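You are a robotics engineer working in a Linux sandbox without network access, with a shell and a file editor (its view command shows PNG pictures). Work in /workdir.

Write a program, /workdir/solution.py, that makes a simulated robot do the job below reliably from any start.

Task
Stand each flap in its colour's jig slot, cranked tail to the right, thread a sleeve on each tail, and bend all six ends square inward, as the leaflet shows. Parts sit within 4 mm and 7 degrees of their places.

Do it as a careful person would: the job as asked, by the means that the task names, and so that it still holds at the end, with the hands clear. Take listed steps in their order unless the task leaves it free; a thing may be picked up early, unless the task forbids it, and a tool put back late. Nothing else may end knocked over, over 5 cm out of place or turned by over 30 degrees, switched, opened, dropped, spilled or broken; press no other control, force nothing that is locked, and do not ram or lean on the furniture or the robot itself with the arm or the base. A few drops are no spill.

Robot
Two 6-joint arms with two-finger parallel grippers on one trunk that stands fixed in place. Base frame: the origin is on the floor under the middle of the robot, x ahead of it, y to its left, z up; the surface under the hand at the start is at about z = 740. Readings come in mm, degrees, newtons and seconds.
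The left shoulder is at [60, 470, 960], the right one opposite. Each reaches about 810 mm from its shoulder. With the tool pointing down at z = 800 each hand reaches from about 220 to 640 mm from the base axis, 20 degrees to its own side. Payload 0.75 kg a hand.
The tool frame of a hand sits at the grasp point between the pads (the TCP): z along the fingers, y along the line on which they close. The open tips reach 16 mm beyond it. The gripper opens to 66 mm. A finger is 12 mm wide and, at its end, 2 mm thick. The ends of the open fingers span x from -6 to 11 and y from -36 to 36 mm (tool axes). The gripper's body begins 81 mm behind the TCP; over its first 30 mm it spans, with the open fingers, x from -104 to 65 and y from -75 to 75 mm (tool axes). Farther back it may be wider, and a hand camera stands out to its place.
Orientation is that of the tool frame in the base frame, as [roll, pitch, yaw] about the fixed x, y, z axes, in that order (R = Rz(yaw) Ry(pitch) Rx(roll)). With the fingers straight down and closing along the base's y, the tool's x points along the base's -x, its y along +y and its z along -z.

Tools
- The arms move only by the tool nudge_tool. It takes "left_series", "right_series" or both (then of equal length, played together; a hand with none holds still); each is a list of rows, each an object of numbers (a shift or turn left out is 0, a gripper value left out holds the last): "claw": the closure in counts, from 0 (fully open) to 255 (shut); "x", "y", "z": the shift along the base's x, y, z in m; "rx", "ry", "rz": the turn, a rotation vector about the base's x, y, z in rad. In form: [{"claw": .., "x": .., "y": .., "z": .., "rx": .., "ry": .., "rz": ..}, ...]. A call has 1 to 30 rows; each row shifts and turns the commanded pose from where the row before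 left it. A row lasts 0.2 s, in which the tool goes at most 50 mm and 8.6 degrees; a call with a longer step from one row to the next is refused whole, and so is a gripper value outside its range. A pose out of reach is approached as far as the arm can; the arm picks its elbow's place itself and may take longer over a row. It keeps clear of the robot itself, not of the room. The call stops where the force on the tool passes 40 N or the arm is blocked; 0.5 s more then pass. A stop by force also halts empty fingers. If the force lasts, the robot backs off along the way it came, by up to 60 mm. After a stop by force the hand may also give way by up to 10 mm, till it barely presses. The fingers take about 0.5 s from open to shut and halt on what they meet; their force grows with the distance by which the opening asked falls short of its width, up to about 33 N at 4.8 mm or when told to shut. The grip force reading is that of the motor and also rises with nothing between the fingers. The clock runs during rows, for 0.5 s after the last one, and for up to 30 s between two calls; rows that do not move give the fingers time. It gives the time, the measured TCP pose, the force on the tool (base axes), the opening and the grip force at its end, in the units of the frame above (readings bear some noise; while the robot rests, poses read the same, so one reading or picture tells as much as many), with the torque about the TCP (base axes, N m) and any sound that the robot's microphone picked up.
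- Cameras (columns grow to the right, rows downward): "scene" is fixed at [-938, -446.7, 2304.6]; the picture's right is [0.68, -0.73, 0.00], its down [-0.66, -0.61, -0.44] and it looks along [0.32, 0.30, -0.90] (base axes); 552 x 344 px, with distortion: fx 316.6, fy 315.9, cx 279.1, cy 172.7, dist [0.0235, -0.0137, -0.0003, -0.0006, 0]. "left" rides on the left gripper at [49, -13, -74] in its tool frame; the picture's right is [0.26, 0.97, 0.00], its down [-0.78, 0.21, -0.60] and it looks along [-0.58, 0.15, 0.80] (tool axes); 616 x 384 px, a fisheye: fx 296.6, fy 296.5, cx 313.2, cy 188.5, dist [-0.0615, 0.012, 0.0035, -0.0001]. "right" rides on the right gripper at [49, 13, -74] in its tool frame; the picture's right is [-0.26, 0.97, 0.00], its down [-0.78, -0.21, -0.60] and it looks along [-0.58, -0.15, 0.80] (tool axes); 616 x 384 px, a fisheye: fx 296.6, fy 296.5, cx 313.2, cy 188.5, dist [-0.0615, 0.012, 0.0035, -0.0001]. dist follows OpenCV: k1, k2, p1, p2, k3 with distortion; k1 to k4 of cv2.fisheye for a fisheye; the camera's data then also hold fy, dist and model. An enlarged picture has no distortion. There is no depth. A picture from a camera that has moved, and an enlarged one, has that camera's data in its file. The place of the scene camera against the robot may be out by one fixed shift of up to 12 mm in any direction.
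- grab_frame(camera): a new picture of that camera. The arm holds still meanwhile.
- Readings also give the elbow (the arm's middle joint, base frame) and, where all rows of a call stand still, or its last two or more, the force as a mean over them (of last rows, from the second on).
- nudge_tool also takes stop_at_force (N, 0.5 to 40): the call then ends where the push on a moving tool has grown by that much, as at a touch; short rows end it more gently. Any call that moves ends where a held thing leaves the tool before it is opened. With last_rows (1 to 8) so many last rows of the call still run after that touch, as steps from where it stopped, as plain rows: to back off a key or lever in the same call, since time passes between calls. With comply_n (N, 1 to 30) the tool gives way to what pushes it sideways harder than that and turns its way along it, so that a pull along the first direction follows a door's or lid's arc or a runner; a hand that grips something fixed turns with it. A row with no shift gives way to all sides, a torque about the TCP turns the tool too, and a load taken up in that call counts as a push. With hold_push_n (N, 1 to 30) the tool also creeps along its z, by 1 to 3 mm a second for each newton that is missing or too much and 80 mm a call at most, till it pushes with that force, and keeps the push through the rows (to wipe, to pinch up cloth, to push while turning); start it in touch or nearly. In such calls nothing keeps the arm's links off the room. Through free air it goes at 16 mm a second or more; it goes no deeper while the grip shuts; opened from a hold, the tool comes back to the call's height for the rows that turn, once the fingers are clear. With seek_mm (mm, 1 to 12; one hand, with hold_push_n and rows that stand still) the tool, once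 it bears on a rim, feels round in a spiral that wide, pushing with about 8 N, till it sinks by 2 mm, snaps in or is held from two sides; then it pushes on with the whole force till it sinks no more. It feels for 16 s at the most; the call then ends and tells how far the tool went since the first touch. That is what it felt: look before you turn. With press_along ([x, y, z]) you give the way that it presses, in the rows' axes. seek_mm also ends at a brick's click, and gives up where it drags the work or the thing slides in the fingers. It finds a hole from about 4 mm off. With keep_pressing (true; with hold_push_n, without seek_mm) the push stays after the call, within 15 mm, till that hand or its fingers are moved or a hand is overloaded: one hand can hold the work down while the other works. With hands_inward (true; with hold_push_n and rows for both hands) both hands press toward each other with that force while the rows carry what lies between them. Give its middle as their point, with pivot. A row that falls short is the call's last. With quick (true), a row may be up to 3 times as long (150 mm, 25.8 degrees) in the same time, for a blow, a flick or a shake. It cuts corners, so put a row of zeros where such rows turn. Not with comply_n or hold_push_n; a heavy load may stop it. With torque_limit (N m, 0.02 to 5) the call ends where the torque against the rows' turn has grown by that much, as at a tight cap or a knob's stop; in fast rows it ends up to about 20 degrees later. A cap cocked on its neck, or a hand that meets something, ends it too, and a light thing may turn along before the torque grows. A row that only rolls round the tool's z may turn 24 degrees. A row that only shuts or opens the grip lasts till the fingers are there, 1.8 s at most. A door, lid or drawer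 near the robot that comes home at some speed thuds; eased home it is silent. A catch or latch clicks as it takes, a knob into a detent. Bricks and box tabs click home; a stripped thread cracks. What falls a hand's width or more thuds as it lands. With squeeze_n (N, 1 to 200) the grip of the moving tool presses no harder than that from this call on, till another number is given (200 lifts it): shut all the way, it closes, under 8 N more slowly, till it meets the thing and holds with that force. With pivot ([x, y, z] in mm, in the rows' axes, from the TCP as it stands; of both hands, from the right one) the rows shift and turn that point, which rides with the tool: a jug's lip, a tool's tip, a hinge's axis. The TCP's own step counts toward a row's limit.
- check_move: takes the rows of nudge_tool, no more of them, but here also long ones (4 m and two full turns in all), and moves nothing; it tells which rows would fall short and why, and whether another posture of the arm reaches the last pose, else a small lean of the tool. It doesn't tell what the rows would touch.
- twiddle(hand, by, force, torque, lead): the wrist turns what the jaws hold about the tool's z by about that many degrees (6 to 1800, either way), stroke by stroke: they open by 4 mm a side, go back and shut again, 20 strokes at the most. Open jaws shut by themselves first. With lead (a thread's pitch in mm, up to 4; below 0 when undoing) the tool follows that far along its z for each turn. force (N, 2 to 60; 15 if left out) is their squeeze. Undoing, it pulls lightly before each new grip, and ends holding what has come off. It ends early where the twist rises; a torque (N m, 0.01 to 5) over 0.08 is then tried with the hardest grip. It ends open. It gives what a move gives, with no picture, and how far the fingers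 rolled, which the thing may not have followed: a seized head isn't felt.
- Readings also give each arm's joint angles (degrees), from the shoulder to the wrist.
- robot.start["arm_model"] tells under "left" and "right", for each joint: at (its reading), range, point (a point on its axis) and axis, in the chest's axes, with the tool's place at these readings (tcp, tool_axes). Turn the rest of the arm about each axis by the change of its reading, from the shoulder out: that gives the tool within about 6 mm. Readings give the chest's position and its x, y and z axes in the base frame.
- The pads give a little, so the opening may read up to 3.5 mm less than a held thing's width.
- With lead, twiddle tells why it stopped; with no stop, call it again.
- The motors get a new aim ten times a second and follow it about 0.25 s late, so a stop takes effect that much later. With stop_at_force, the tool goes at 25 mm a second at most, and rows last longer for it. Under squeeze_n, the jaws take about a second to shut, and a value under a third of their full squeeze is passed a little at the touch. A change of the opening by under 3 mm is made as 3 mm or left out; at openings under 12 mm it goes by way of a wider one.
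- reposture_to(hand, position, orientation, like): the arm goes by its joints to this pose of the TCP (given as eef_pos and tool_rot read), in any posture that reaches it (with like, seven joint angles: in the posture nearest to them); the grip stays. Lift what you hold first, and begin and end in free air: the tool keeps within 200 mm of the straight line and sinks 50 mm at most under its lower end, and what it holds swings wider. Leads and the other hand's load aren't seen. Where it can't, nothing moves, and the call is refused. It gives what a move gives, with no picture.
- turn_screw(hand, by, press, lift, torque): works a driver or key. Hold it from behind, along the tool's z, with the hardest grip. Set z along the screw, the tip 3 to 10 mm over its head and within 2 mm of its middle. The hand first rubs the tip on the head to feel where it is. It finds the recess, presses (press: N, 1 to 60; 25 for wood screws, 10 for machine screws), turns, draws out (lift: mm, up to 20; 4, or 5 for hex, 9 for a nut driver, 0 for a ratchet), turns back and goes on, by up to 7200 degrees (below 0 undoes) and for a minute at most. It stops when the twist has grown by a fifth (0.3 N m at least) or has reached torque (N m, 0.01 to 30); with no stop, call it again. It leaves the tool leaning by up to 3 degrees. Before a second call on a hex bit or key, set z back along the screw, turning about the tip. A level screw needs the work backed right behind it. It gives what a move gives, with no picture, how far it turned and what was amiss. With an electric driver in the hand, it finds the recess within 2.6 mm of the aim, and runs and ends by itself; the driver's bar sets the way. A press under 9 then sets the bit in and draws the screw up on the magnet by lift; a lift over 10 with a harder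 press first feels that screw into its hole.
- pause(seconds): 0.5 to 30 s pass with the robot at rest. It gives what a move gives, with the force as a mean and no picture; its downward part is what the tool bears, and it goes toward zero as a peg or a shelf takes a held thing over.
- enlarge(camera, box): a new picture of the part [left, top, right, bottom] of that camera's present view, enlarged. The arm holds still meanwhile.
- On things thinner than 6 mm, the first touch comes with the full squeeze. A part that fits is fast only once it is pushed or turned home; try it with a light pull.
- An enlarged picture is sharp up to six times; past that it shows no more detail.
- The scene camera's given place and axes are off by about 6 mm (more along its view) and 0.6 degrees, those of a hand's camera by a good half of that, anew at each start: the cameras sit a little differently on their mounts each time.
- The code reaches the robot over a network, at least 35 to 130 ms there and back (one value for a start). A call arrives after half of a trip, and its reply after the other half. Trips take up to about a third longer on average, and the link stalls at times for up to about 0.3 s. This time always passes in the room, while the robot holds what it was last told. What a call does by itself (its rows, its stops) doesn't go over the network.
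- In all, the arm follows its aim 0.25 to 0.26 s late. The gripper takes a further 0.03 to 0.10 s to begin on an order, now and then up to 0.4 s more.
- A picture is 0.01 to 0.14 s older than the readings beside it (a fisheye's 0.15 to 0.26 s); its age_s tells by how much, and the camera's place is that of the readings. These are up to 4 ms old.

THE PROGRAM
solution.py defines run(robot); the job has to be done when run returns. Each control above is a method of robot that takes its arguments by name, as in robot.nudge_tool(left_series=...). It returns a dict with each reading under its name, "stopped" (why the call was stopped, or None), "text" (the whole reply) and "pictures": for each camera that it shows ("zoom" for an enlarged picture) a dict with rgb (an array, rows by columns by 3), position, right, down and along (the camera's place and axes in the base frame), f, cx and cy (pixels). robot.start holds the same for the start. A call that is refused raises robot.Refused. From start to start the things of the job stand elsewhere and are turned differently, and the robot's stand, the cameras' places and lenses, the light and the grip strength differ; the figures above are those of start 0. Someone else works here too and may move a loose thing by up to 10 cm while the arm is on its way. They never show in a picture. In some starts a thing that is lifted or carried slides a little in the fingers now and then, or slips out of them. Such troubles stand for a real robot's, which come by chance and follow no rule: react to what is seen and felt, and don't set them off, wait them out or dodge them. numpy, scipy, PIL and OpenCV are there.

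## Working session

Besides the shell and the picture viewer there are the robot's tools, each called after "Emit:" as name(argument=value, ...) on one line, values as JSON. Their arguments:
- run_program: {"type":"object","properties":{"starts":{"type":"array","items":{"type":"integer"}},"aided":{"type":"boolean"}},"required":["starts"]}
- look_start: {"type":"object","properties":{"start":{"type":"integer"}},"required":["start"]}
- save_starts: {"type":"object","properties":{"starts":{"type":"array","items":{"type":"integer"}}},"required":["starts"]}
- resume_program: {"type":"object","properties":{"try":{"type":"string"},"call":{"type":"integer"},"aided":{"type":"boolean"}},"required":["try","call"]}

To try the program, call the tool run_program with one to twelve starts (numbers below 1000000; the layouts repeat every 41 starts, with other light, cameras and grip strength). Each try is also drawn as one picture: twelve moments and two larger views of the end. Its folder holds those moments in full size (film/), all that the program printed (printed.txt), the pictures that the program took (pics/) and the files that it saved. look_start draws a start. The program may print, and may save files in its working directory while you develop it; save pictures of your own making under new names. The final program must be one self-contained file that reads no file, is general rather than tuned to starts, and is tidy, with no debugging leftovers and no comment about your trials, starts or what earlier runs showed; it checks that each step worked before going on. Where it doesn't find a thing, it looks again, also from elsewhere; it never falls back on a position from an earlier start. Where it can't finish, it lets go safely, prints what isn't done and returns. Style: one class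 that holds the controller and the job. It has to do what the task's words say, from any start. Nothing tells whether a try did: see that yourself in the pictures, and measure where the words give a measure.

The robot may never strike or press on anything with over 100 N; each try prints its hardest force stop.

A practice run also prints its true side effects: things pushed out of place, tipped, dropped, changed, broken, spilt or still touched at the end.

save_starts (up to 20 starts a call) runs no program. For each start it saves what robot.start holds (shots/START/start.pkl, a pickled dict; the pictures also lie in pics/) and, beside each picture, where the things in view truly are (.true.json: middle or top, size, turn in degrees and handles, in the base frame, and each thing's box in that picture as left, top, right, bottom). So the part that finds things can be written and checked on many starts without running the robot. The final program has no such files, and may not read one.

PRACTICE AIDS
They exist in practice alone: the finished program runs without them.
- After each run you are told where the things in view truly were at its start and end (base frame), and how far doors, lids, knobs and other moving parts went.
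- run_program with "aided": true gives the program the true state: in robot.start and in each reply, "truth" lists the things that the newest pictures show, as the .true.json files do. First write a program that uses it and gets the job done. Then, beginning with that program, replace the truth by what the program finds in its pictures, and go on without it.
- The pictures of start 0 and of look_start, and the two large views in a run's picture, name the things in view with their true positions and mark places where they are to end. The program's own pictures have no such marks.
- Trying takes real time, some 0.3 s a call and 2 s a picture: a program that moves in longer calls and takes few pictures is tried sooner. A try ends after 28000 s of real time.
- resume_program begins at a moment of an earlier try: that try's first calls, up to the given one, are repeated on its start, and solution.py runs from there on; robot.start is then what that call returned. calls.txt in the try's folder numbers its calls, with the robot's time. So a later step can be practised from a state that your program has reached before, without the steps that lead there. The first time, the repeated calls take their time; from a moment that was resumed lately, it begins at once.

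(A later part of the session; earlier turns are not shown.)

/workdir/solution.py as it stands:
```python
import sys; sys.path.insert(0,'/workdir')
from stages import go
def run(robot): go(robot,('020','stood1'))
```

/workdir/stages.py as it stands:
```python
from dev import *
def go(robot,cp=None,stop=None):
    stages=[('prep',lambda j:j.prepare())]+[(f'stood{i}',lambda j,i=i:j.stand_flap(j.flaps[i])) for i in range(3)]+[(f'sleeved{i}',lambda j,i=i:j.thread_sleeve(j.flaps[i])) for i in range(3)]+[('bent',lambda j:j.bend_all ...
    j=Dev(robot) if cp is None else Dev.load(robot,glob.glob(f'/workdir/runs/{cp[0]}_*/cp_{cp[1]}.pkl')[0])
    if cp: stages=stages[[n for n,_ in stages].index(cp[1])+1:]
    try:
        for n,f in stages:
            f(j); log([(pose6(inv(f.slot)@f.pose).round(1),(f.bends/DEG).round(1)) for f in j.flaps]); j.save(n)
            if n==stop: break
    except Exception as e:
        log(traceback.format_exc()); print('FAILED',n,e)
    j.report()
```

```bash
cd /workdir && wc -l job.py dev.py stages.py solution.py && sed -n 1,420p job.py
```

```text
  973 job.py
   68 dev.py
   12 stages.py
    3 solution.py
 1056 total
"""Stand three flaps in their jig, thread a sleeve on each tail and bend the six ends inward.

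Lengths are in mm. The work frame has its origin in the middle of the jig plate's top, x away
from the robot and z up. A hand's frame has the tool's axes and its origin between the fingertips.
A flap's frame has its origin in the middle of its foot, x toward the tail and z up.
"""
from types import SimpleNamespace

import cv2
import numpy as np
from numpy.linalg import inv, norm
from scipy.linalg import block_diag
from scipy.optimize import linear_sum_assignment
from scipy.spatial.transform import Rotation

DEG = np.pi / 180


# ---------------------------------------------------------------- poses

def frame(p=(0, 0, 0), R=np.eye(3)):
    T = np.eye(4)
    T[:3, :3], T[:3, 3] = R, p
    return T


def shift(x=0, y=0, z=0):
    return frame((x, y, z))


def turn(axes, degrees):
    return frame(R=Rotation.from_euler(axes, degrees, degrees=True).as_matrix())


def screw(x):
    """The pose for a shift x[:3] and a rotation vector x[3:6]."""
    return frame(x[:3], cv2.Rodrigues(np.array(x[3:6], float))[0])


def unscrew(T):
    return np.r_[T[:3, 3], Rotation.from_matrix(T[:3, :3]).as_rotvec()]


def carry(T, P):
    return np.asarray(P, float) @ T[:3, :3].T + T[:3, 3]


def unit(v):
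    return v / np.maximum(norm(v, axis=-1, keepdims=True), 1e-9)


def pointing(place, heading, tilt):
    """A hand at a place that points along a heading, tilted up from straight down, camera below."""
    return frame(place) @ turn('z', heading) @ turn('y', 180 - tilt)


def spread(*sigmas):
    return np.diag(np.hstack(sigmas) ** 2)


def about(point, cov):
    """The covariance of a pose whose turns in cov are about a point other than its origin."""
    jacobian = np.eye(len(cov))
    jacobian[:3, 3:6] = np.cross(np.eye(3), point)
    return jacobian @ cov @ jacobian.T


def slopes(function, x, steps):
    """The Jacobian of a function by finite steps, one column for each row of steps."""
    base = function(x)
    return np.array([(function(x + 1e-3 * step) - base) * 1e3 for step in steps]).T


# ---------------------------------------------------------------- outlines
# An outline has a row for each sample of an edge or a wire: place (0:3), direction (3:6), the
# normals of the faces that meet there (6:12; zero if it shows all round) and the wire's radius (12).

def line(a, b, faces=((0, 0, 0), (0, 0, 0)), radius=0.0, step=3.0):
    a, b = np.array(a, float), np.array(b, float)
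    n = max(1, round(norm(b - a) / step))
    rest = np.r_[unit(b - a), faces[0], faces[1], radius]
    return np.c_[a + np.outer((np.arange(n) + 0.5) / n, b - a), np.tile(rest, (n, 1))]


def box(low, high, step=3.0):
    """The outline of a box that stands on something, or of a label if it is flat."""
    (x0, y0, z0), (x1, y1, z1) = low, high
    corners = [(x0, y0), (x1, y0), (x1, y1), (x0, y1)]
    sides = [(0, -1, 0), (1, 0, 0), (0, 1, 0), (-1, 0, 0)]
    rows = []
    for i, side in enumerate(sides):
        a, b = corners[i], corners[(i + 1) % 4]
        rows.append(line((*a, z1), (*b, z1), ((0, 0, 1), side), step=step))
        if z1 > z0:
            rows.append(line((*a, z0), (*b, z0), (side, side), step=step))
            rows.append(line((*a, z0), (*a, z1), (side, sides[i - 1]), step=step))
    return np.vstack(rows)


def wire(points, radius, step=2.0):
    """A wire through points (x, z) of a flap's plane."""
    return np.vstack([line((a[0], 0, a[1]), (b[0], 0, b[1]), radius=radius, step=step)
                      for a, b in zip(points, points[1:])])


def ring(radius, height, faces, sides=12, per_side=3):
    """A regular polygon round the z axis; each face's normal is given by its outward and upward parts."""
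    x, y = radius * np.cos(np.pi / sides), radius * np.sin(np.pi / sides)
    side = line((x, -y, height), (x, y, height), [(out, 0, up) for out, up in faces], step=2 * y / per_side)
    return np.vstack([placed(turn('z', 360 * k / sides), side) for k in range(sides)])


def placed(T, outline):
    turned = outline[:, 3:12].reshape(-1, 3) @ T[:3, :3].T
    return np.c_[carry(T, outline[:, :3]), turned.reshape(-1, 9), outline[:, 12]]


def in_sight(eye, outline, solids):
    """Which samples face the eye and lie behind none of the solids, each a pose and a box in it."""
    to_eye = unit(eye - outline[:, :3])
    facing = np.maximum((to_eye * outline[:, 6:9]).sum(1), (to_eye * outline[:, 9:12]).sum(1))
    seen = (facing > 0.08) | ~outline[:, 6:12].any(1)
    for pose, low, high in solids:
        origin = carry(inv(pose), eye)
        ray = carry(inv(pose), outline[:, :3]) - origin + 1e-9
        a, b = (np.add(low, 0.4) - origin) / ray, (np.subtract(high, 0.4) - origin) / ray
        near, far = np.minimum(a, b).max(1), np.maximum(a, b).min(1)
        seen &= (near > far) | (near > 1) | (far < 0)
    return seen


def finger_corners(width, side, back):
    """A finger's cross-section at some way back from its tip: inner and outer far, inner and outer near."""
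    inner, outer = width / 2 - 0.2 + 0.099 * back, width / 2 + 1.52 + 0.459 * back
    return np.array([(x, side * y, -back) for x in (-4.92 - 0.358 * back, 4.92 + 0.189 * back) for y in (inner, outer)])


def finger_outline(width):
    rows = []
    for side in (1, -1):
        tip, root = finger_corners(width, side, 0), finger_corners(width, side, 36)
        rows += [line(tip[0], root[0], step=1.5), line(tip[3], root[3], step=1.5),
                 line(tip[0], tip[2], step=0.7), line(tip[2], tip[3], step=0.8)]
    return np.vstack(rows)


# ---------------------------------------------------------------- fitting outlines to enlarged pictures

def pixels(pic, P):
    """Where points, given in the camera's axes, lie in the picture."""
    return P[..., :2] / np.maximum(P[..., 2:3], 1.0) * pic.f + pic.centre


def drawn(pic, outline):
    """Pixels, normals and half widths of an outline given in the camera's axes."""
    uv = pixels(pic, outline[:, :3])
    normal = unit(pixels(pic, outline[:, :3] + 0.1 * outline[:, 3:6]) - uv)[:, ::-1] * (1, -1)
    across = unit(np.cross(outline[:, :3], outline[:, 3:6])) * outline[:, 12:]
    return uv, normal, np.abs(((pixels(pic, outline[:, :3] + across) - uv) * normal).sum(1))


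def sample(image, uv, border=cv2.BORDER_REPLICATE):
    grid = np.asarray(uv, np.float32).reshape(len(uv), -1, 2)
    out = cv2.remap(image, grid[..., 0], grid[..., 1], cv2.INTER_LINEAR, borderMode=border)
    return out.reshape(uv.shape[:-1] + image.shape[2:])


def unmasked(pic, uv):
    return sample(pic.free, uv, cv2.BORDER_CONSTANT) > 0.5


def tones(rgb):
    """Log brightness and two colour contrasts, so that light and shade matter little."""
    r, g, b = cv2.split(np.log(cv2.GaussianBlur(rgb.astype(np.float32), (0, 0), 0.8) + 25))
    return np.dstack([(r + g + b) / 3, 1.2 * (r - b), 2 * g - r - b])


def responses(pic, uv, normal, half, offsets):
    """How much the picture looks like each sample's edge or wire at each offset along its normal."""
    along = normal[:, ::-1] * (1, -1)

    def contrast(at):
        middle = uv[:, None] + at[..., None] * normal[:, None]
        change = sum(side * sample(pic.tones, middle + (k * along + side * normal)[:, None])
                     for k in (-2, 0, 2) for side in (1, -1))
        return norm(change, axis=-1) / 3

    half = np.where(half > 0, np.maximum(half, 1.2), 0)[:, None]
    first = contrast(offsets - half)
    return np.sqrt(first * contrast(offsets + half)) if half.any() else first


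def match(pic, outline, reach):
    """The nearest good match across each sample: its pixel, the normal and a weight."""
    uv, normal, half = drawn(pic, outline)
    step = max(0.5, reach / 16)
    offsets = np.arange(-16, 17) * step
    r = responses(pic, uv, normal, half, offsets)
    peak = np.pad((r[:, 1:-1] >= r[:, :-2]) & (r[:, 1:-1] > r[:, 2:]), ((0, 0), (1, 1)))
    merit = peak * r / (r + 0.25) * np.exp(-0.5 * (offsets / (0.6 * reach)) ** 2)
    i, k = np.arange(len(uv)), np.clip(merit.argmax(1), 1, len(offsets) - 2)
    a, b, c = r[i, k - 1], r[i, k], r[i, k + 1]
    found = uv + (offsets[k] + step * np.clip(0.5 * (a - c) / np.minimum(a - 2 * b + c, -1e-6), -0.5, 0.5))[:, None] * normal
    return found, normal, (merit[i, k] > 0) * unmasked(pic, uv) * unmasked(pic, found) * b ** 2 / (b ** 2 + 0.08 ** 2)


def peaks(score, count, size):
    """The indices of the highest local maxima of a 2-D array."""
    tops = np.argwhere(score >= cv2.dilate(score, np.ones((size, size))))
    return tops[np.argsort(-score[tuple(tops.T)])[:count]]


def best_shifts(pic, outline, reach, count):
    """The shifts of a whole outline in the picture that lay it best on edges."""
    uv, normal, half = drawn(pic, outline[::max(1, len(outline) // 300)])
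    offsets = np.arange(-int(1.5 * reach), int(1.5 * reach) + 1.0)
    r = responses(pic, uv, normal, half, offsets)
    r = cv2.GaussianBlur(r / (r + 0.15), (0, 0), sigmaX=2.0, sigmaY=0.01)
    grid = np.stack(np.meshgrid(*[np.arange(-reach, reach + 1, 2.0)] * 2), -1)
    index = np.clip(np.rint(grid @ normal.T - offsets[0]).astype(int), 0, len(offsets) - 1)
    score = r[np.arange(len(uv)), index].mean(-1) * (1 - 0.15 * (norm(grid, axis=-1) / reach) ** 2)
    return [grid[i, j] for i, j in peaks(score, count, 5)]


def fit(pic, model, cov, tries=3):
    """Fit an outline, given in the camera's axes by model(x), to a picture; x is 0 within cov beforehand.

    The result has x, its covariance, the share of the unmasked samples that lie on edges and their count.
    """
    root, zero = np.linalg.cholesky(cov), np.zeros(len(cov))
    eye = np.eye(len(cov))
    first = model(zero)
    best = SimpleNamespace(x=zero, cov=cov, share=0.0, count=0, merit=-np.inf, outline=first)
    keep = (first[:, 2] > 15) & (np.abs(pixels(pic, first[:, :3]) / len(pic.rgb) - 0.5).max(1) < 0.65)
    shown = unmasked(pic, pixels(pic, first[:, :3]))[keep]
    if shown.sum() < 8:
        return best

    def spots(y):
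        return pixels(pic, model(root @ y)[keep, :3])

    def step(y, found, normal, weight, reach):
        def misses(y):
            return ((spots(y) - found) * normal).sum(1)
        miss, jacobian, change = misses(y), slopes(misses, y, eye), zero
        for part in (2, 3, 4, 5):
            w = weight / (1 + ((miss + jacobian @ change) / max(reach / part, 0.6)) ** 2) ** 2 / max(reach / 3, 1.5) ** 2
            information = jacobian.T @ (jacobian * w[:, None]) + eye
            change = -np.linalg.solve(information, jacobian.T @ (w * miss) + y)
        return y + change, information, np.abs(miss + jacobian @ change)

    motion = slopes(lambda y: spots(y)[shown].ravel(), zero, eye)
    doubt = 3 * np.sqrt(2 * np.mean((motion ** 2).sum(1)))
    reaches = [r for r in (20, 14, 10) if r < doubt / 2] + [7, 5, 3, 3]
    for offset in best_shifts(pic, first[keep][shown], np.clip(doubt, 6, 110), tries):
        y = np.linalg.solve(motion.T @ motion + eye * shown.sum(), motion.T @ np.tile(offset, shown.sum()))
        for reach in reaches:
            found, normal, weight = match(pic, model(root @ y)[keep], reach)
            y, information, miss = step(y, found, normal, weight, reach)
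        count = unmasked(pic, spots(y)).sum()
        share = (weight * (miss < 1.5)).sum() / max(count, 0.7 * shown.sum())
        merit = share - 0.003 * y @ y
        if merit > best.merit:
            best = SimpleNamespace(x=root @ y, cov=root @ inv(information) @ root.T, share=share, count=count,
                                   merit=merit, outline=model(root @ y)[keep])
    return best


def likely_poses(pic, camera, outline, poses, xs, ys, slack, count):
    """The poses, shifted over a grid, at which an outline lies best on a picture's edges, give or take slack pixels."""
    dx, dy = (cv2.Sobel(pic.tones, cv2.CV_32F, *order) / 4 for order in ((1, 0), (0, 1)))
    across = np.array([norm(np.cos(a) * dx + np.sin(a) * dy, axis=-1) for a in np.arange(12) * np.pi / 12], np.float32)
    edges = np.maximum(across - 1.5 * np.roll(across, 6, 0), 0)
    edges = [cv2.GaussianBlur(cv2.dilate(e / (e + 0.2), np.ones((2 * slack + 1,) * 2)), (0, 0), slack) for e in edges]
    edges = np.array([e - cv2.GaussianBlur(e, (0, 0), 12) for e in edges]) * pic.free
    score = np.zeros((len(poses), len(xs), len(ys)), np.float32)
    for k, pose in enumerate(poses):
        seen = placed(inv(camera) @ pose, outline(pose))
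        for i, x in enumerate(xs):
            P = seen[:, :3] + x * camera[0, :3] + ys[:, None, None] * camera[1, :3]
            uv = pixels(pic, P)
            along = pixels(pic, P + 0.1 * seen[:, 3:6]) - uv
            way = np.rint(np.arctan2(along[..., 1], along[..., 0]) * 12 / np.pi + 6).astype(int) % 12
            u, v = np.clip(np.rint(uv), 0, len(pic.rgb) - 1).astype(int).transpose(2, 0, 1)
            score[k, i] = edges[way, v, u].mean(1)
    return [shift(xs[i], ys[j]) @ poses[score[:, i, j].argmax()] for i, j in peaks(score.max(0), count, 7)]


# ---------------------------------------------------------------- the things of the job

SLOTS = [shift(0, y, 4) @ turn('z', -90) for y in (130, 0, -130)]
RACKS = [shift(-30, y, -12) for y in (260, 325, 390)]
SLOT_DEPTH = 30
SOLIDS = ([(shift(), (-44.7, -194.6, -12), (44.7, 194.6, 0)), (shift(-30, -330), (-17.7, -90, -12), (17.7, 90, -2))]
          + [(slot, (-52, -12, -4), (52, 12, SLOT_DEPTH)) for slot in SLOTS]
          + [(rack, (-50, -8.8, 0), (50, 8.8, 22)) for rack in RACKS])
LABEL = (-30, -38, -4), (30, -17, -4)
FURNITURE = np.vstack([placed(pose, box(low, high)) for pose, low, high in SOLIDS]
                      + [placed(slot, box(*LABEL)) for slot in SLOTS]
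                      + [box((-190, -440, -12), (130, 440, -12), step=12)])

WIRE = 0.95
MESH = (-42, -2, 0), (42, 2, 78)
FRAME = np.vstack([wire([(-40, 106), (-40, 16), (-15, 1), (20, 1), (40, 12), (40, 75.7), (34.7, 83.5), (50, 92.5), (50, 124)], WIRE),
                   wire([(-38, 76.5), (38, 76.5)], 0.6, step=3.175)])
END_LENGTH = 32.4
END = np.vstack([wire([(0, 0), (0, END_LENGTH - 1)], WIRE), ring(WIRE, END_LENGTH, ((0, 1), (1, 0)), 10, 1)])
TAIL, LEG = 0, 1
PIVOTS = [shift(50, 0, 124), shift(-40, 0, 106)]
INWARD = [-1, 1]
SLEEVE_SEAT = shift(50, 0, 101)

STRIP = np.array([-30, -330, -2])
SLEEVE_HALF, SLEEVE_RADIUS, CHAMFER = 7.58, 4.75, 0.77
SLEEVE_END = np.vstack([ring(SLEEVE_RADIUS, SLEEVE_HALF - CHAMFER, ((1, 0), (0.7, 0.7))),
                        ring(4.07, SLEEVE_HALF, ((0, 1), (0, 1))),
                        ring(2.52, SLEEVE_HALF, ((0, 1), (0, 1)), per_side=2),
                        ring(2.15, SLEEVE_HALF - 0.39, ((-0.5, 0.85), (-0.5, 0.85)), per_side=2)])
SLEEVE = np.vstack([SLEEVE_END, placed(turn('x', 180), SLEEVE_END)])


def end_pose(end, bend):
    """The frame of a flap's end, bent inward by an angle in radians."""
    return PIVOTS[end] @ screw((0, 0, 0, 0, INWARD[end] * bend, 0))


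def flap_outline(bends):
    return np.vstack([FRAME] + [placed(end_pose(end, bends[end]), END) for end in (TAIL, LEG)])


def sleeve_outline(eye):
    """A sleeve's outline as seen from an eye in its own frame, which has its origin in its middle."""
    angles = (np.arange(12) + 0.5) * np.pi / 6
    corners = SLEEVE_RADIUS * np.c_[np.cos(angles), np.sin(angles), 0 * angles]
    bearing = np.cross(corners, eye)[:, 2] / ((eye - corners)[:, :2] @ eye[:2] + 1e-6)
    length = np.array([0, 0, SLEEVE_HALF - CHAMFER])
    sides = [line(corners[k] - length, corners[k] + length, step=1) for k in (bearing.argmin(), bearing.argmax())]
    return np.vstack(sides + [SLEEVE[in_sight(eye, SLEEVE, ())]])


# ---------------------------------------------------------------- the robot

JOINTS = [0, 1, 3, 4, 5, 6]
TIP = shift(4, 0, 15.7)
MASSES = np.array([0, 0.8, 0.35, 0.35, 0.1, 0.75])
SAG = np.array([0, 0.16, 0.19, 0.3, 0.2, 0]) * DEG
FRICTION = np.array([0.3, 0.55, 0.5, 0.2, 0.2, 0.35]) * DEG
LOCAL_ERROR = spread([0.7] * 3, [0.25 * DEG] * 3)
ARM_ERROR = spread([1 * DEG] * 3, [2.2 * DEG] * 3, [0.3 * DEG] * 3, [1 * DEG] * 3, [1] * 3, [0.35 * DEG] * 3, np.diag(LOCAL_ERROR) ** 0.5)
GRIPS = {'left': pointing((-25, 0, 48), 0, 45), 'right': pointing((25, 0, 48), 180, 45)}
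PLIERS = pointing((0, 7, 20), 90, 90)
OVERHEAD = 205
PARKED = {'left': pointing((330, 330, 1050), 0, 10), 'right': pointing((330, -330, 1050), 0, 10)}
HANDOVER = shift(400, 0, 950) @ turn('z', -90)

IN_RACK = spread(2, 1, 0.5, 2 * DEG, 1 * DEG, 1 * DEG)
IN_SLOT = spread([2] * 3, 2 * DEG, 1 * DEG, 1 * DEG)
LEANING = about((0, 0, 10), spread(1, 0.5, 0.3, 2 * DEG, 0.3 * DEG, 0.5 * DEG))
DRIFT = spread([0.5] * 3, [0.3 * DEG] * 3)


class Trouble(Exception):
    """A step did not work."""


def need(condition, trouble):
    if not condition:
        raise Trouble(trouble)


class FlapJob:
    """Drives the two arms by what their cameras see.

    The readings miss the true hands by degrees, so a Kalman filter keeps the work frame's pose and, for
    each arm, joint offsets, give under gravity, a fixed error of the hand and an error that holds only
    near the present posture. Every picture of the jig, racks or strip corrects it.
    """

    def __init__(self, robot):
        self.robot, self.reading = robot, robot.start
        self.left, self.right = self.new_arm('left', 6), self.new_arm('right', 30)
        self.work, self.state, self.cov = shift(), np.zeros(54), np.zeros((54, 54))
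        self.flaps = [SimpleNamespace(pose=rack @ turn('x', -3), bends=np.zeros(2), slot=None) for rack in RACKS]

    # ------------------------------------------------------------ kinematics

    def new_arm(self, name, first):
        start, model = self.robot.start, self.robot.start['arm_model'][name]
        chest, lens = np.array(start['chest position']), start['pictures'][name]
        axes = Rotation.from_matrix(np.c_[lens['right'], lens['down'], lens['along']]).as_matrix()
        return SimpleNamespace(
            name=name, errors=slice(first, first + 24), local=slice(first + 18, first + 24), lens=lens,
            at=np.radians(model['at'])[JOINTS], limits=np.radians(model['range'])[JOINTS],
            points=np.array(model['point'])[JOINTS] + chest, axes=unit(np.array(model['axis'])[JOINTS]),
            home=frame(model['tcp'] + chest, Rotation.from_matrix(np.transpose(model['tool_axes'])).as_matrix()),
            mount=inv(self.read_pose(name) @ TIP) @ frame(lens['position'], axes),
            command=None, looked=np.zeros(6), bias=np.zeros((2, 6)))

    def read_pose(self, name):
        return frame(self.reading[name + '_eef_pos']) @ turn('xyz', self.reading[name + '_tool_rot'])

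    def width(self, arm):
        return self.reading[arm.name + '_gripper_width']

    @staticmethod
    def chain(arm, q):
        """The TCP's pose and the joints' axes and points by the maker's model, in the base frame."""
        T, axes, points = np.eye(4), np.empty((6, 3)), np.empty((6, 3))
        for i, (axis, point) in enumerate(zip(arm.axes, arm.points)):
            axes[i], points[i] = T[:3, :3] @ axis, carry(T, point)
            R = cv2.Rodrigues(axis * (q[i] - arm.at[i]))[0]
            T = T @ frame(point - R @ point, R)
        return T @ arm.home, axes, points

    def loads(self, arm, q):
        """The torques of the arm's own weight on its joints, in N m."""
        tcp, axes, points = self.chain(arm, q)
        centres = np.vstack([(points[:5] + points[1:]) / 2, points[5] + tcp[:3, :3] @ (-10, 0, -10)])
        weights = np.triu(np.tile(MASSES * 9.81e-3, (6, 1)))
        moments = weights @ centres - weights.sum(1)[:, None] * points
```

```bash
cd /workdir && sed -n 420,760p job.py
```

```text
        moments = weights @ centres - weights.sum(1)[:, None] * points
        return axes[:, 1] * moments[:, 0] - axes[:, 0] * moments[:, 1]

    def solve(self, arm, forward, goal, q):
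        """The joint angles near q at which forward(q) is the goal in the base frame, or None."""
        for _ in range(60):
            now, (_, axes, points) = forward(q), self.chain(arm, q)
            error = np.r_[goal[:3, 3] - now[:3, 3], 200 * unscrew(goal @ inv(now))[3:]]
            if norm(error) < 0.01:
                return q
            jacobian = np.vstack([np.cross(axes, now[:3, 3] - points).T, 200 * axes.T])
            change = np.linalg.solve(jacobian.T @ jacobian + np.eye(6), jacobian.T @ error)
            q = q + change * min(1, 0.3 / np.abs(change).max())
        return None

    def joints(self, arm):
        """The joint angles as read, refined by the finer reading of the pose."""
        q = np.radians(self.reading[arm.name + '_joint angles'])[JOINTS]
        tcp, axes, points = self.chain(arm, q)
        read = self.read_pose(arm.name)
        jacobian = np.vstack([np.cross(axes, tcp[:3, 3] - points).T, 100 * axes.T])
        error = np.r_[read[:3, 3] - tcp[:3, 3], 100 * unscrew(read @ inv(tcp))[3:]]
        return q + np.linalg.solve(jacobian.T @ jacobian + 50 ** 2 * np.eye(6), jacobian.T @ error)

    def work_frame(self, state=None):
        return self.work @ screw((self.state if state is None else state)[:6])

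    def hand(self, arm, q=None, state=None):
        """Where the hand truly is in the work frame."""
        q, state = self.joints(arm) if q is None else q, self.state if state is None else state
        offset, give, fixed, local = state[arm.errors].reshape(4, 6)
        tcp = self.chain(arm, q + offset + give * self.loads(arm, q))[0]
        return inv(self.work_frame(state)) @ tcp @ TIP @ screw(fixed + local)

    def joints_for(self, arm, goal, q=None):
        """The readings at which the hand is at a goal in the work frame, or None if it is out of reach."""
        work = self.work_frame()
        q = self.solve(arm, lambda q: work @ self.hand(arm, q), work @ goal, self.joints(arm) if q is None else q)
        if q is None or (q < arm.limits[:, 0] + 2 * DEG).any() or (q > arm.limits[:, 1] - 2 * DEG).any():
            return None
        points = self.chain(arm, q)[2]
        return q if norm(points[4] - points[1]) < 598 and abs(q[4]) > 10 * DEG else None

    # ------------------------------------------------------------ moving

    def call(self, tool, **arguments):
        try:
            reply = getattr(self.robot, tool)(**arguments)
        except self.robot.Refused as refusal:
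            raise Trouble(f'the robot refused a move: {refusal}')
        if 't' in reply:
            self.reading = reply
        return reply

    def reposture(self, arm, q):
        """Go by the joints to a posture in free air; this also makes the commanded pose known."""
        aim = q - SAG * self.loads(arm, q)
        tcp = self.chain(arm, aim)[0]
        angles = Rotation.from_matrix(tcp[:3, :3]).as_euler('xyz', degrees=True)
        arm.command = None
        reply = self.call('reposture_to', hand=arm.name, position=tcp[:3, 3].tolist(), orientation=angles.tolist(),
                          like=np.insert(aim / DEG, 2, 0).tolist())
        if reply['stopped']:
            raise Trouble(f'the {arm.name} arm was stopped: {reply["stopped"]}')
        arm.command = aim

    def play(self, arm, aims, **options):
        """Send the motors through a list of aims, a row for each."""
        rows, last = [], self.chain(arm, arm.command)[0]
        for aim in aims:
            tcp = self.chain(arm, aim)[0]
            step, rotation = tcp[:3, 3] - last[:3, 3], unscrew(tcp @ inv(last))[3:]
            parts = int(max(norm(step) / 48, norm(rotation) / (8.4 * DEG))) + 1
            rows += [dict(zip(('x', 'y', 'z', 'rx', 'ry', 'rz'), (np.r_[step / 1000, rotation] / parts).tolist()))] * parts
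            last = tcp
        arm.command = None
        for i in range(0, len(rows), 30):
            reply = self.call('nudge_tool', **{arm.name + '_series': rows[i:i + 30]}, **options)
            if reply['stopped']:
                raise Trouble(f'the {arm.name} arm was stopped: {reply["stopped"]}')
        arm.command = aims[-1]

    def follow(self, arm, path, **options):
        """Move through joint readings, leading each joint by its sag and friction, and rest unstrained."""
        if arm.command is None:
            self.reposture(arm, self.joints(arm))
        aims, last, way = [], self.joints(arm), np.zeros(6)
        for q in path:
            moves = np.abs(q - last) > 0.1 * DEG
            way, last = np.where(moves, np.sign(q - last), way), np.where(moves, q, last)
            rest = q - SAG * self.loads(arm, q) - arm.bias.mean(0)
            aims.append(rest + way * (FRICTION + (arm.bias[0] - arm.bias[1]) / 2))
        self.play(arm, aims + [aims[-1], aims[-1], rest], **options)
        self.landed(arm, path[-1], way)

    def landed(self, arm, q, way):
        """Check where a move has ended, and learn from its miss."""
        miss = self.joints(arm) - q
        if np.abs(miss).max() > 4 * DEG:
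            arm.command = None
            raise Trouble(f'the {arm.name} arm did not get where it was sent')
        arm.bias += 0.25 * np.clip(miss, -0.4 * DEG, 0.4 * DEG) * np.array([way < 0, way > 0])

    def move(self, arm, *goals, pace=30, **options):
        """Move the hand in straight lines through goals in the work frame, at most pace mm in a row."""
        path, q, now = [], self.joints(arm), self.hand(arm)
        for goal in goals:
            step, rotation = goal[:3, 3] - now[:3, 3], unscrew(goal @ inv(now))[3:]
            count = int(max(norm(step), 270 * norm(rotation)) * 1.3 / pace) + 1
            for t in np.arange(1, count + 1) / count:
                t -= 0.3 * np.sin(2 * np.pi * t) / (2 * np.pi)
                q = self.joints_for(arm, frame(now[:3, 3] + t * step, cv2.Rodrigues(t * rotation)[0] @ now[:3, :3]), q)
                if q is None:
                    raise Trouble(f'a place is out of the {arm.name} arm\'s reach')
                path.append(q)
            now = goal
        self.follow(arm, path, **options)

    def travel(self, arm, goal):
        """Go to a pose by way of a height at which the hand clears the flaps."""
        ways = [shift(z=OVERHEAD - pose[2, 3]) @ pose for pose in (self.hand(arm), goal) if pose[2, 3] < OVERHEAD - 5]
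        self.move(arm, *ways, goal, pace=42)

    def swing(self, arm, point, target):
        """The readings at which a point of the hand is on a target if only the shoulder and the wrist move."""
        def spot(q):
            return carry(self.hand(arm, q), point)
        q, steps = self.joints(arm), np.eye(6)[[1, 3, 4]]
        for _ in range(3):
            q = q + np.linalg.solve(slopes(spot, q, steps), target - spot(q)) @ steps
        return q

    def take_aim(self, arm, point, target):
        """Set the wrist so that the shoulder alone will swing a point of the hand down onto a target."""
        for _ in range(10):
            now, q = self.joints(arm), self.swing(arm, point, target)
            now[1], q[1] = q[1], now[1]
            if norm((carry(self.hand(arm, now), point) - target)[:2]) < 0.45:
                return
            self.follow(arm, [q])

    def dip(self, arm, point, height):
        """Lower a point of the hand to a height by the shoulder alone, so that the other joints keep their aim."""
        def level(q):
            return carry(self.hand(arm, q), point)[2:]
        q, step = self.joints(arm), np.eye(6)[1]
        change = (height - level(q)[0]) / slopes(level, q, [step])[0, 0] * step
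        self.follow(arm, [q + part * change for part in (0.35, 0.7, 1)])

    def grip(self, arm, width, **options):
        claw = int(round(255 * (1 - width / 66)))
        self.call('nudge_tool', **{arm.name + '_series': [{'claw': claw}] * 3}, **options)
        return self.width(arm)

    # ------------------------------------------------------------ seeing

    def camera(self, arm):
        return self.hand(arm) @ arm.mount

    def picture(self, arm, ray, half):
        """An enlarged square picture round a ray in the camera's axes, with the fingers masked."""
        lens, angle = arm.lens, np.arctan2(norm(ray[:2]), ray[2])
        bent = angle * np.polyval([*lens['dist'][::-1], 1], angle ** 2) * unit(ray[:2])
        middle = np.array([lens['cx'], lens['cy']]) + lens['f'] * bent
        u, v = np.clip(np.rint(middle), half, np.array(lens['rgb'].shape[1::-1]) - half).astype(int).tolist()
        zoom = self.call('enlarge', camera=arm.name, box=[u - half, v - half, u + half, v + half])['pictures']['zoom']
        pic = SimpleNamespace(rgb=zoom['rgb'], tones=tones(zoom['rgb']), f=zoom['f'], centre=np.array([zoom['cx'], zoom['cy']]))
        free = np.pad(np.ones(np.subtract(pic.rgb.shape[:2], 8), np.float32), 4)
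        for side in (1, -1):
            corners = np.vstack([finger_corners(self.width(arm), side, back) for back in (0, 72)])
            hull = cv2.convexHull(np.rint(pixels(pic, carry(inv(arm.mount), corners))).astype(np.int32))
            cv2.fillConvexPoly(free, hull, 0)
            cv2.polylines(free, [hull], True, 0, 8)
        pic.free = free
        return pic

    def picture_of(self, arm, point, half):
        return self.picture(arm, carry(inv(self.camera(arm)), point), half)

    def calibrate_mount(self, arm):
        """Find the camera's place on the hand from the outline of the fingers."""
        cov = spread([3] * 3, [0.3 * DEG] * 3)
        for width, half in ((66, 170), (30, 100)):
            self.grip(arm, width)
            pic = self.picture(arm, carry(inv(arm.mount), (-3, 0, -5)), half)
            pic.free[4:-4, 4:-4] = 1
            outline = finger_outline(self.width(arm))
            found = fit(pic, lambda x: placed(inv(arm.mount @ screw(x)), outline), cov)
            if found.share < 0.45:
                raise Trouble(f'the {arm.name} fingers cannot be made out')
            arm.mount, cov = arm.mount @ screw(found.x), found.cov + spread([0.2] * 3, [0.02 * DEG] * 3)
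        self.grip(arm, 66)

    def solids(self, but=None):
        return SOLIDS + [(flap.pose, *MESH) for flap in self.flaps if flap is not but]

    def fit_furniture(self, arm, pic):
        """Fit the fixed things to a picture; the result has the filter's state as it would be after that."""
        q, state, cov = self.joints(arm), self.state.copy(), self.cov.copy()
        memory = 0.95 * np.exp(-norm(q - arm.looked) / (25 * DEG))
        state[arm.local] *= memory
        cov[arm.local] *= memory
        cov[:, arm.local] *= memory
        cov[arm.local, arm.local] += (1 - memory ** 2) * LOCAL_ERROR
        camera = self.hand(arm, q, state) @ arm.mount
        jacobian = slopes(lambda s: unscrew(inv(camera) @ self.hand(arm, q, s) @ arm.mount), state, np.eye(len(state)))
        expected = jacobian @ cov @ jacobian.T
        outline = FURNITURE[in_sight(camera[:3, 3], FURNITURE, self.solids())]
        found = fit(pic, lambda x: placed(inv(camera @ screw(x)), outline), expected)
        gain = cov @ jacobian.T @ inv(expected)
        state += gain @ found.x
        for _ in range(2):
            state += gain @ unscrew(inv(self.hand(arm, q, state) @ arm.mount) @ camera @ screw(found.x))
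        found.state, found.state_cov = state, cov - gain @ (expected - found.cov) @ gain.T
        return found

    def orient(self, arm, point, half=120):
        """Look toward a point and correct the filter by the fixed things in view; tell if they were seen."""
        found = self.fit_furniture(arm, self.picture_of(arm, point, half))
        if found.share < 0.4 or found.count < 60:
            return False
        self.state, self.cov, arm.looked = found.state, found.state_cov, self.joints(arm)
        return True

    def see_flap(self, arm, flap, point, half, cov, bend=0.5):
        """Look round a point of a flap and correct its pose and bends; give the fit, or None if it isn't seen."""
        pic, camera = self.picture_of(arm, carry(flap.pose, point), half), self.camera(arm)
        shown = in_sight(camera[:3, 3], placed(flap.pose, flap_outline(flap.bends)), self.solids(but=flap))
        found = fit(pic, lambda x: placed(inv(camera) @ flap.pose @ screw(x), flap_outline(flap.bends + x[6:])[shown]),
                    block_diag(cov, spread(np.ones(2) * bend * DEG)))
        if found.share < 0.45 or found.count < 25:
            return None
        flap.pose, flap.bends = flap.pose @ screw(found.x), flap.bends + found.x[6:]
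        found.cov, found.pic = found.cov[:6, :6], pic
        return found

    def fit_sleeve(self, arm, pic, pose, cov):
        """The best fit of a sleeve near a pose, whichever way its flats are turned; it has the true pose."""
        camera, fits = self.camera(arm), []
        for roll in (0, 10, 20):
            rolled = turn('z', roll)
            outline = placed(rolled, sleeve_outline(carry(inv(pose @ rolled), camera[:3, 3])))
            fits.append(fit(pic, lambda x: placed(inv(camera) @ pose @ screw(x), outline), cov, tries=2))
        found = max(fits, key=lambda found: found.merit)
        found.pose = pose @ screw(found.x)
        return found

    def see_sleeve(self, arm, pose, cov, half, held=False):
        """The true pose of a sleeve that is near a pose, or None if it isn't seen."""
        pic = self.picture_of(arm, pose[:3, 3], half)
        if held:
            pic.free[4:-4, 4:-4] = 1
        found = self.fit_sleeve(arm, pic, pose, cov)
        return found.pose if found.share > 0.45 and found.count > 40 else None

    def viewpoint(self, arm, point, heading, tilt, distance):
        """The hand's pose from which its camera sees a point clear of the fingers."""
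        pose = pointing(point, heading, tilt)
        return pose @ frame(-arm.mount[:3, 3] - distance * unit(np.array([-0.27, 0, 1])))

    def find_jig(self):
        arm = self.right
        self.cov[:6, :6] = spread(30, 30, 3, 0.1 * DEG, 0.1 * DEG, 4 * DEG)
        self.cov[self.left.errors, self.left.errors] = self.cov[arm.errors, arm.errors] = ARM_ERROR
        for place in ((390, -250, 1090), (440, -160, 1100), (350, -350, 1100), (400, -60, 1100)):
            self.work = shift()
            self.move(arm, pointing(place, 0, 12))
            pic, tried = self.picture(arm, np.array([0, 0, 1.0]), 190), []
            outline = FURNITURE[in_sight(np.array([-200, 0, 400]), FURNITURE, SOLIDS)][::4]
            poses = [shift(z=770) @ turn('z', yaw) for yaw in range(-24, 25, 4)]
            for self.work in likely_poses(pic, self.camera(arm), lambda pose: outline, poses,
                                          np.arange(320, 700, 6.0), np.arange(-520, 160, 6.0), 2, 4):
                tried.append((self.fit_furniture(arm, pic), self.work))
            found, self.work = max(tried, key=lambda pair: pair[0].merit)
            if found.share > 0.68 and found.count > 300:
                self.state, self.cov, arm.looked = found.state, found.state_cov, self.joints(arm)
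                return
        raise Trouble('the jig is not to be seen')

    def from_base(self, pose):
        return inv(self.work_frame()) @ pose

    def outward(self, arm, point):
        """The heading in the work frame from an arm's shoulder to a point."""
        way = point - carry(inv(self.work_frame()), arm.points[1])
        return np.arctan2(way[1], way[0]) / DEG

    def park(self, arm):
        self.move(arm, self.from_base(PARKED[arm.name]))

    def tour(self, arm, views):
        """Calibrate an arm by looking at the fixed things from several sides."""
        good = 0
        for point, heading, tilt, distance in views:
            goal = self.viewpoint(arm, point, heading, tilt, distance)
            if self.joints_for(arm, goal) is not None:
                self.move(arm, goal)
                good += self.orient(arm, point, 150)
        if good < 2:
            raise Trouble(f'the {arm.name} camera cannot make out the jig and racks')

    def colour(self, arm, pic, points):
        return np.median(sample(pic.tones, pixels(pic, carry(inv(self.camera(arm)), points))[:, None])[:, 0], axis=0)

    def label_colours(self):
        arm, point = self.right, np.array([-28, 0, 0])
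        self.move(arm, self.viewpoint(arm, point, 0, 15, 380))
        self.orient(arm, point, 150)
        pic = self.picture_of(arm, point, 150)
        return np.array([self.colour(arm, pic, carry(slot, line((-20, -28, -4), (20, -28, -4))[:, :3])) for slot in SLOTS])

    def flap_colour(self, flap):
        arm = self.left
        for heading in (None, -45, -15):
            if heading is not None:
                self.travel(arm, self.viewpoint(arm, carry(flap.pose, (0, 0, 70)), heading, 35, 320))
                self.orient(arm, flap.pose[:3, 3], 130)
            found = self.see_flap(arm, flap, (0, 0, 80), 85, IN_RACK)
            if found:
                return self.colour(arm, found.pic, carry(flap.pose, line((-35, 0, 76.5), (35, 0, 76.5), step=1)[:, :3]))
        raise Trouble('a flap is not to be seen in its rack')

    def prepare(self):
        """Calibrate the cameras and the arms, and give each flap the slot of its colour."""
        for arm in (self.left, self.right):
            self.park(arm)
            self.calibrate_mount(arm)
        self.find_jig()
        self.tour(self.right, [((0, 100, 10), 35, 30, 380), ((0, 0, 10), 85, 35, 380), ((0, -130, 10), 40, 15, 320),
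                               ((0, -200, 0), -20, 15, 340)])
        labels = self.label_colours()
        self.park(self.right)
        self.tour(self.left, [((-20, 230, 0), -40, 30, 430), ((-10, 130, 10), -80, 35, 450), ((-30, 300, 0), -55, 25, 380),
                              ((-30, 300, 0), -10, 25, 380), ((-30, 325, 50), -30, 35, 330)])
        meshes = np.array([self.flap_colour(flap) for flap in self.flaps])
        unlike = norm((labels - labels.mean(0))[:, None] - (meshes - meshes.mean(0)), axis=-1) ** 2
        self.flaps = [self.flaps[i] for i in linear_sum_assignment(unlike)[1]]
        for flap, slot in zip(self.flaps, SLOTS):
            flap.slot = slot

    # ------------------------------------------------------------ standing the flaps in their slots
```

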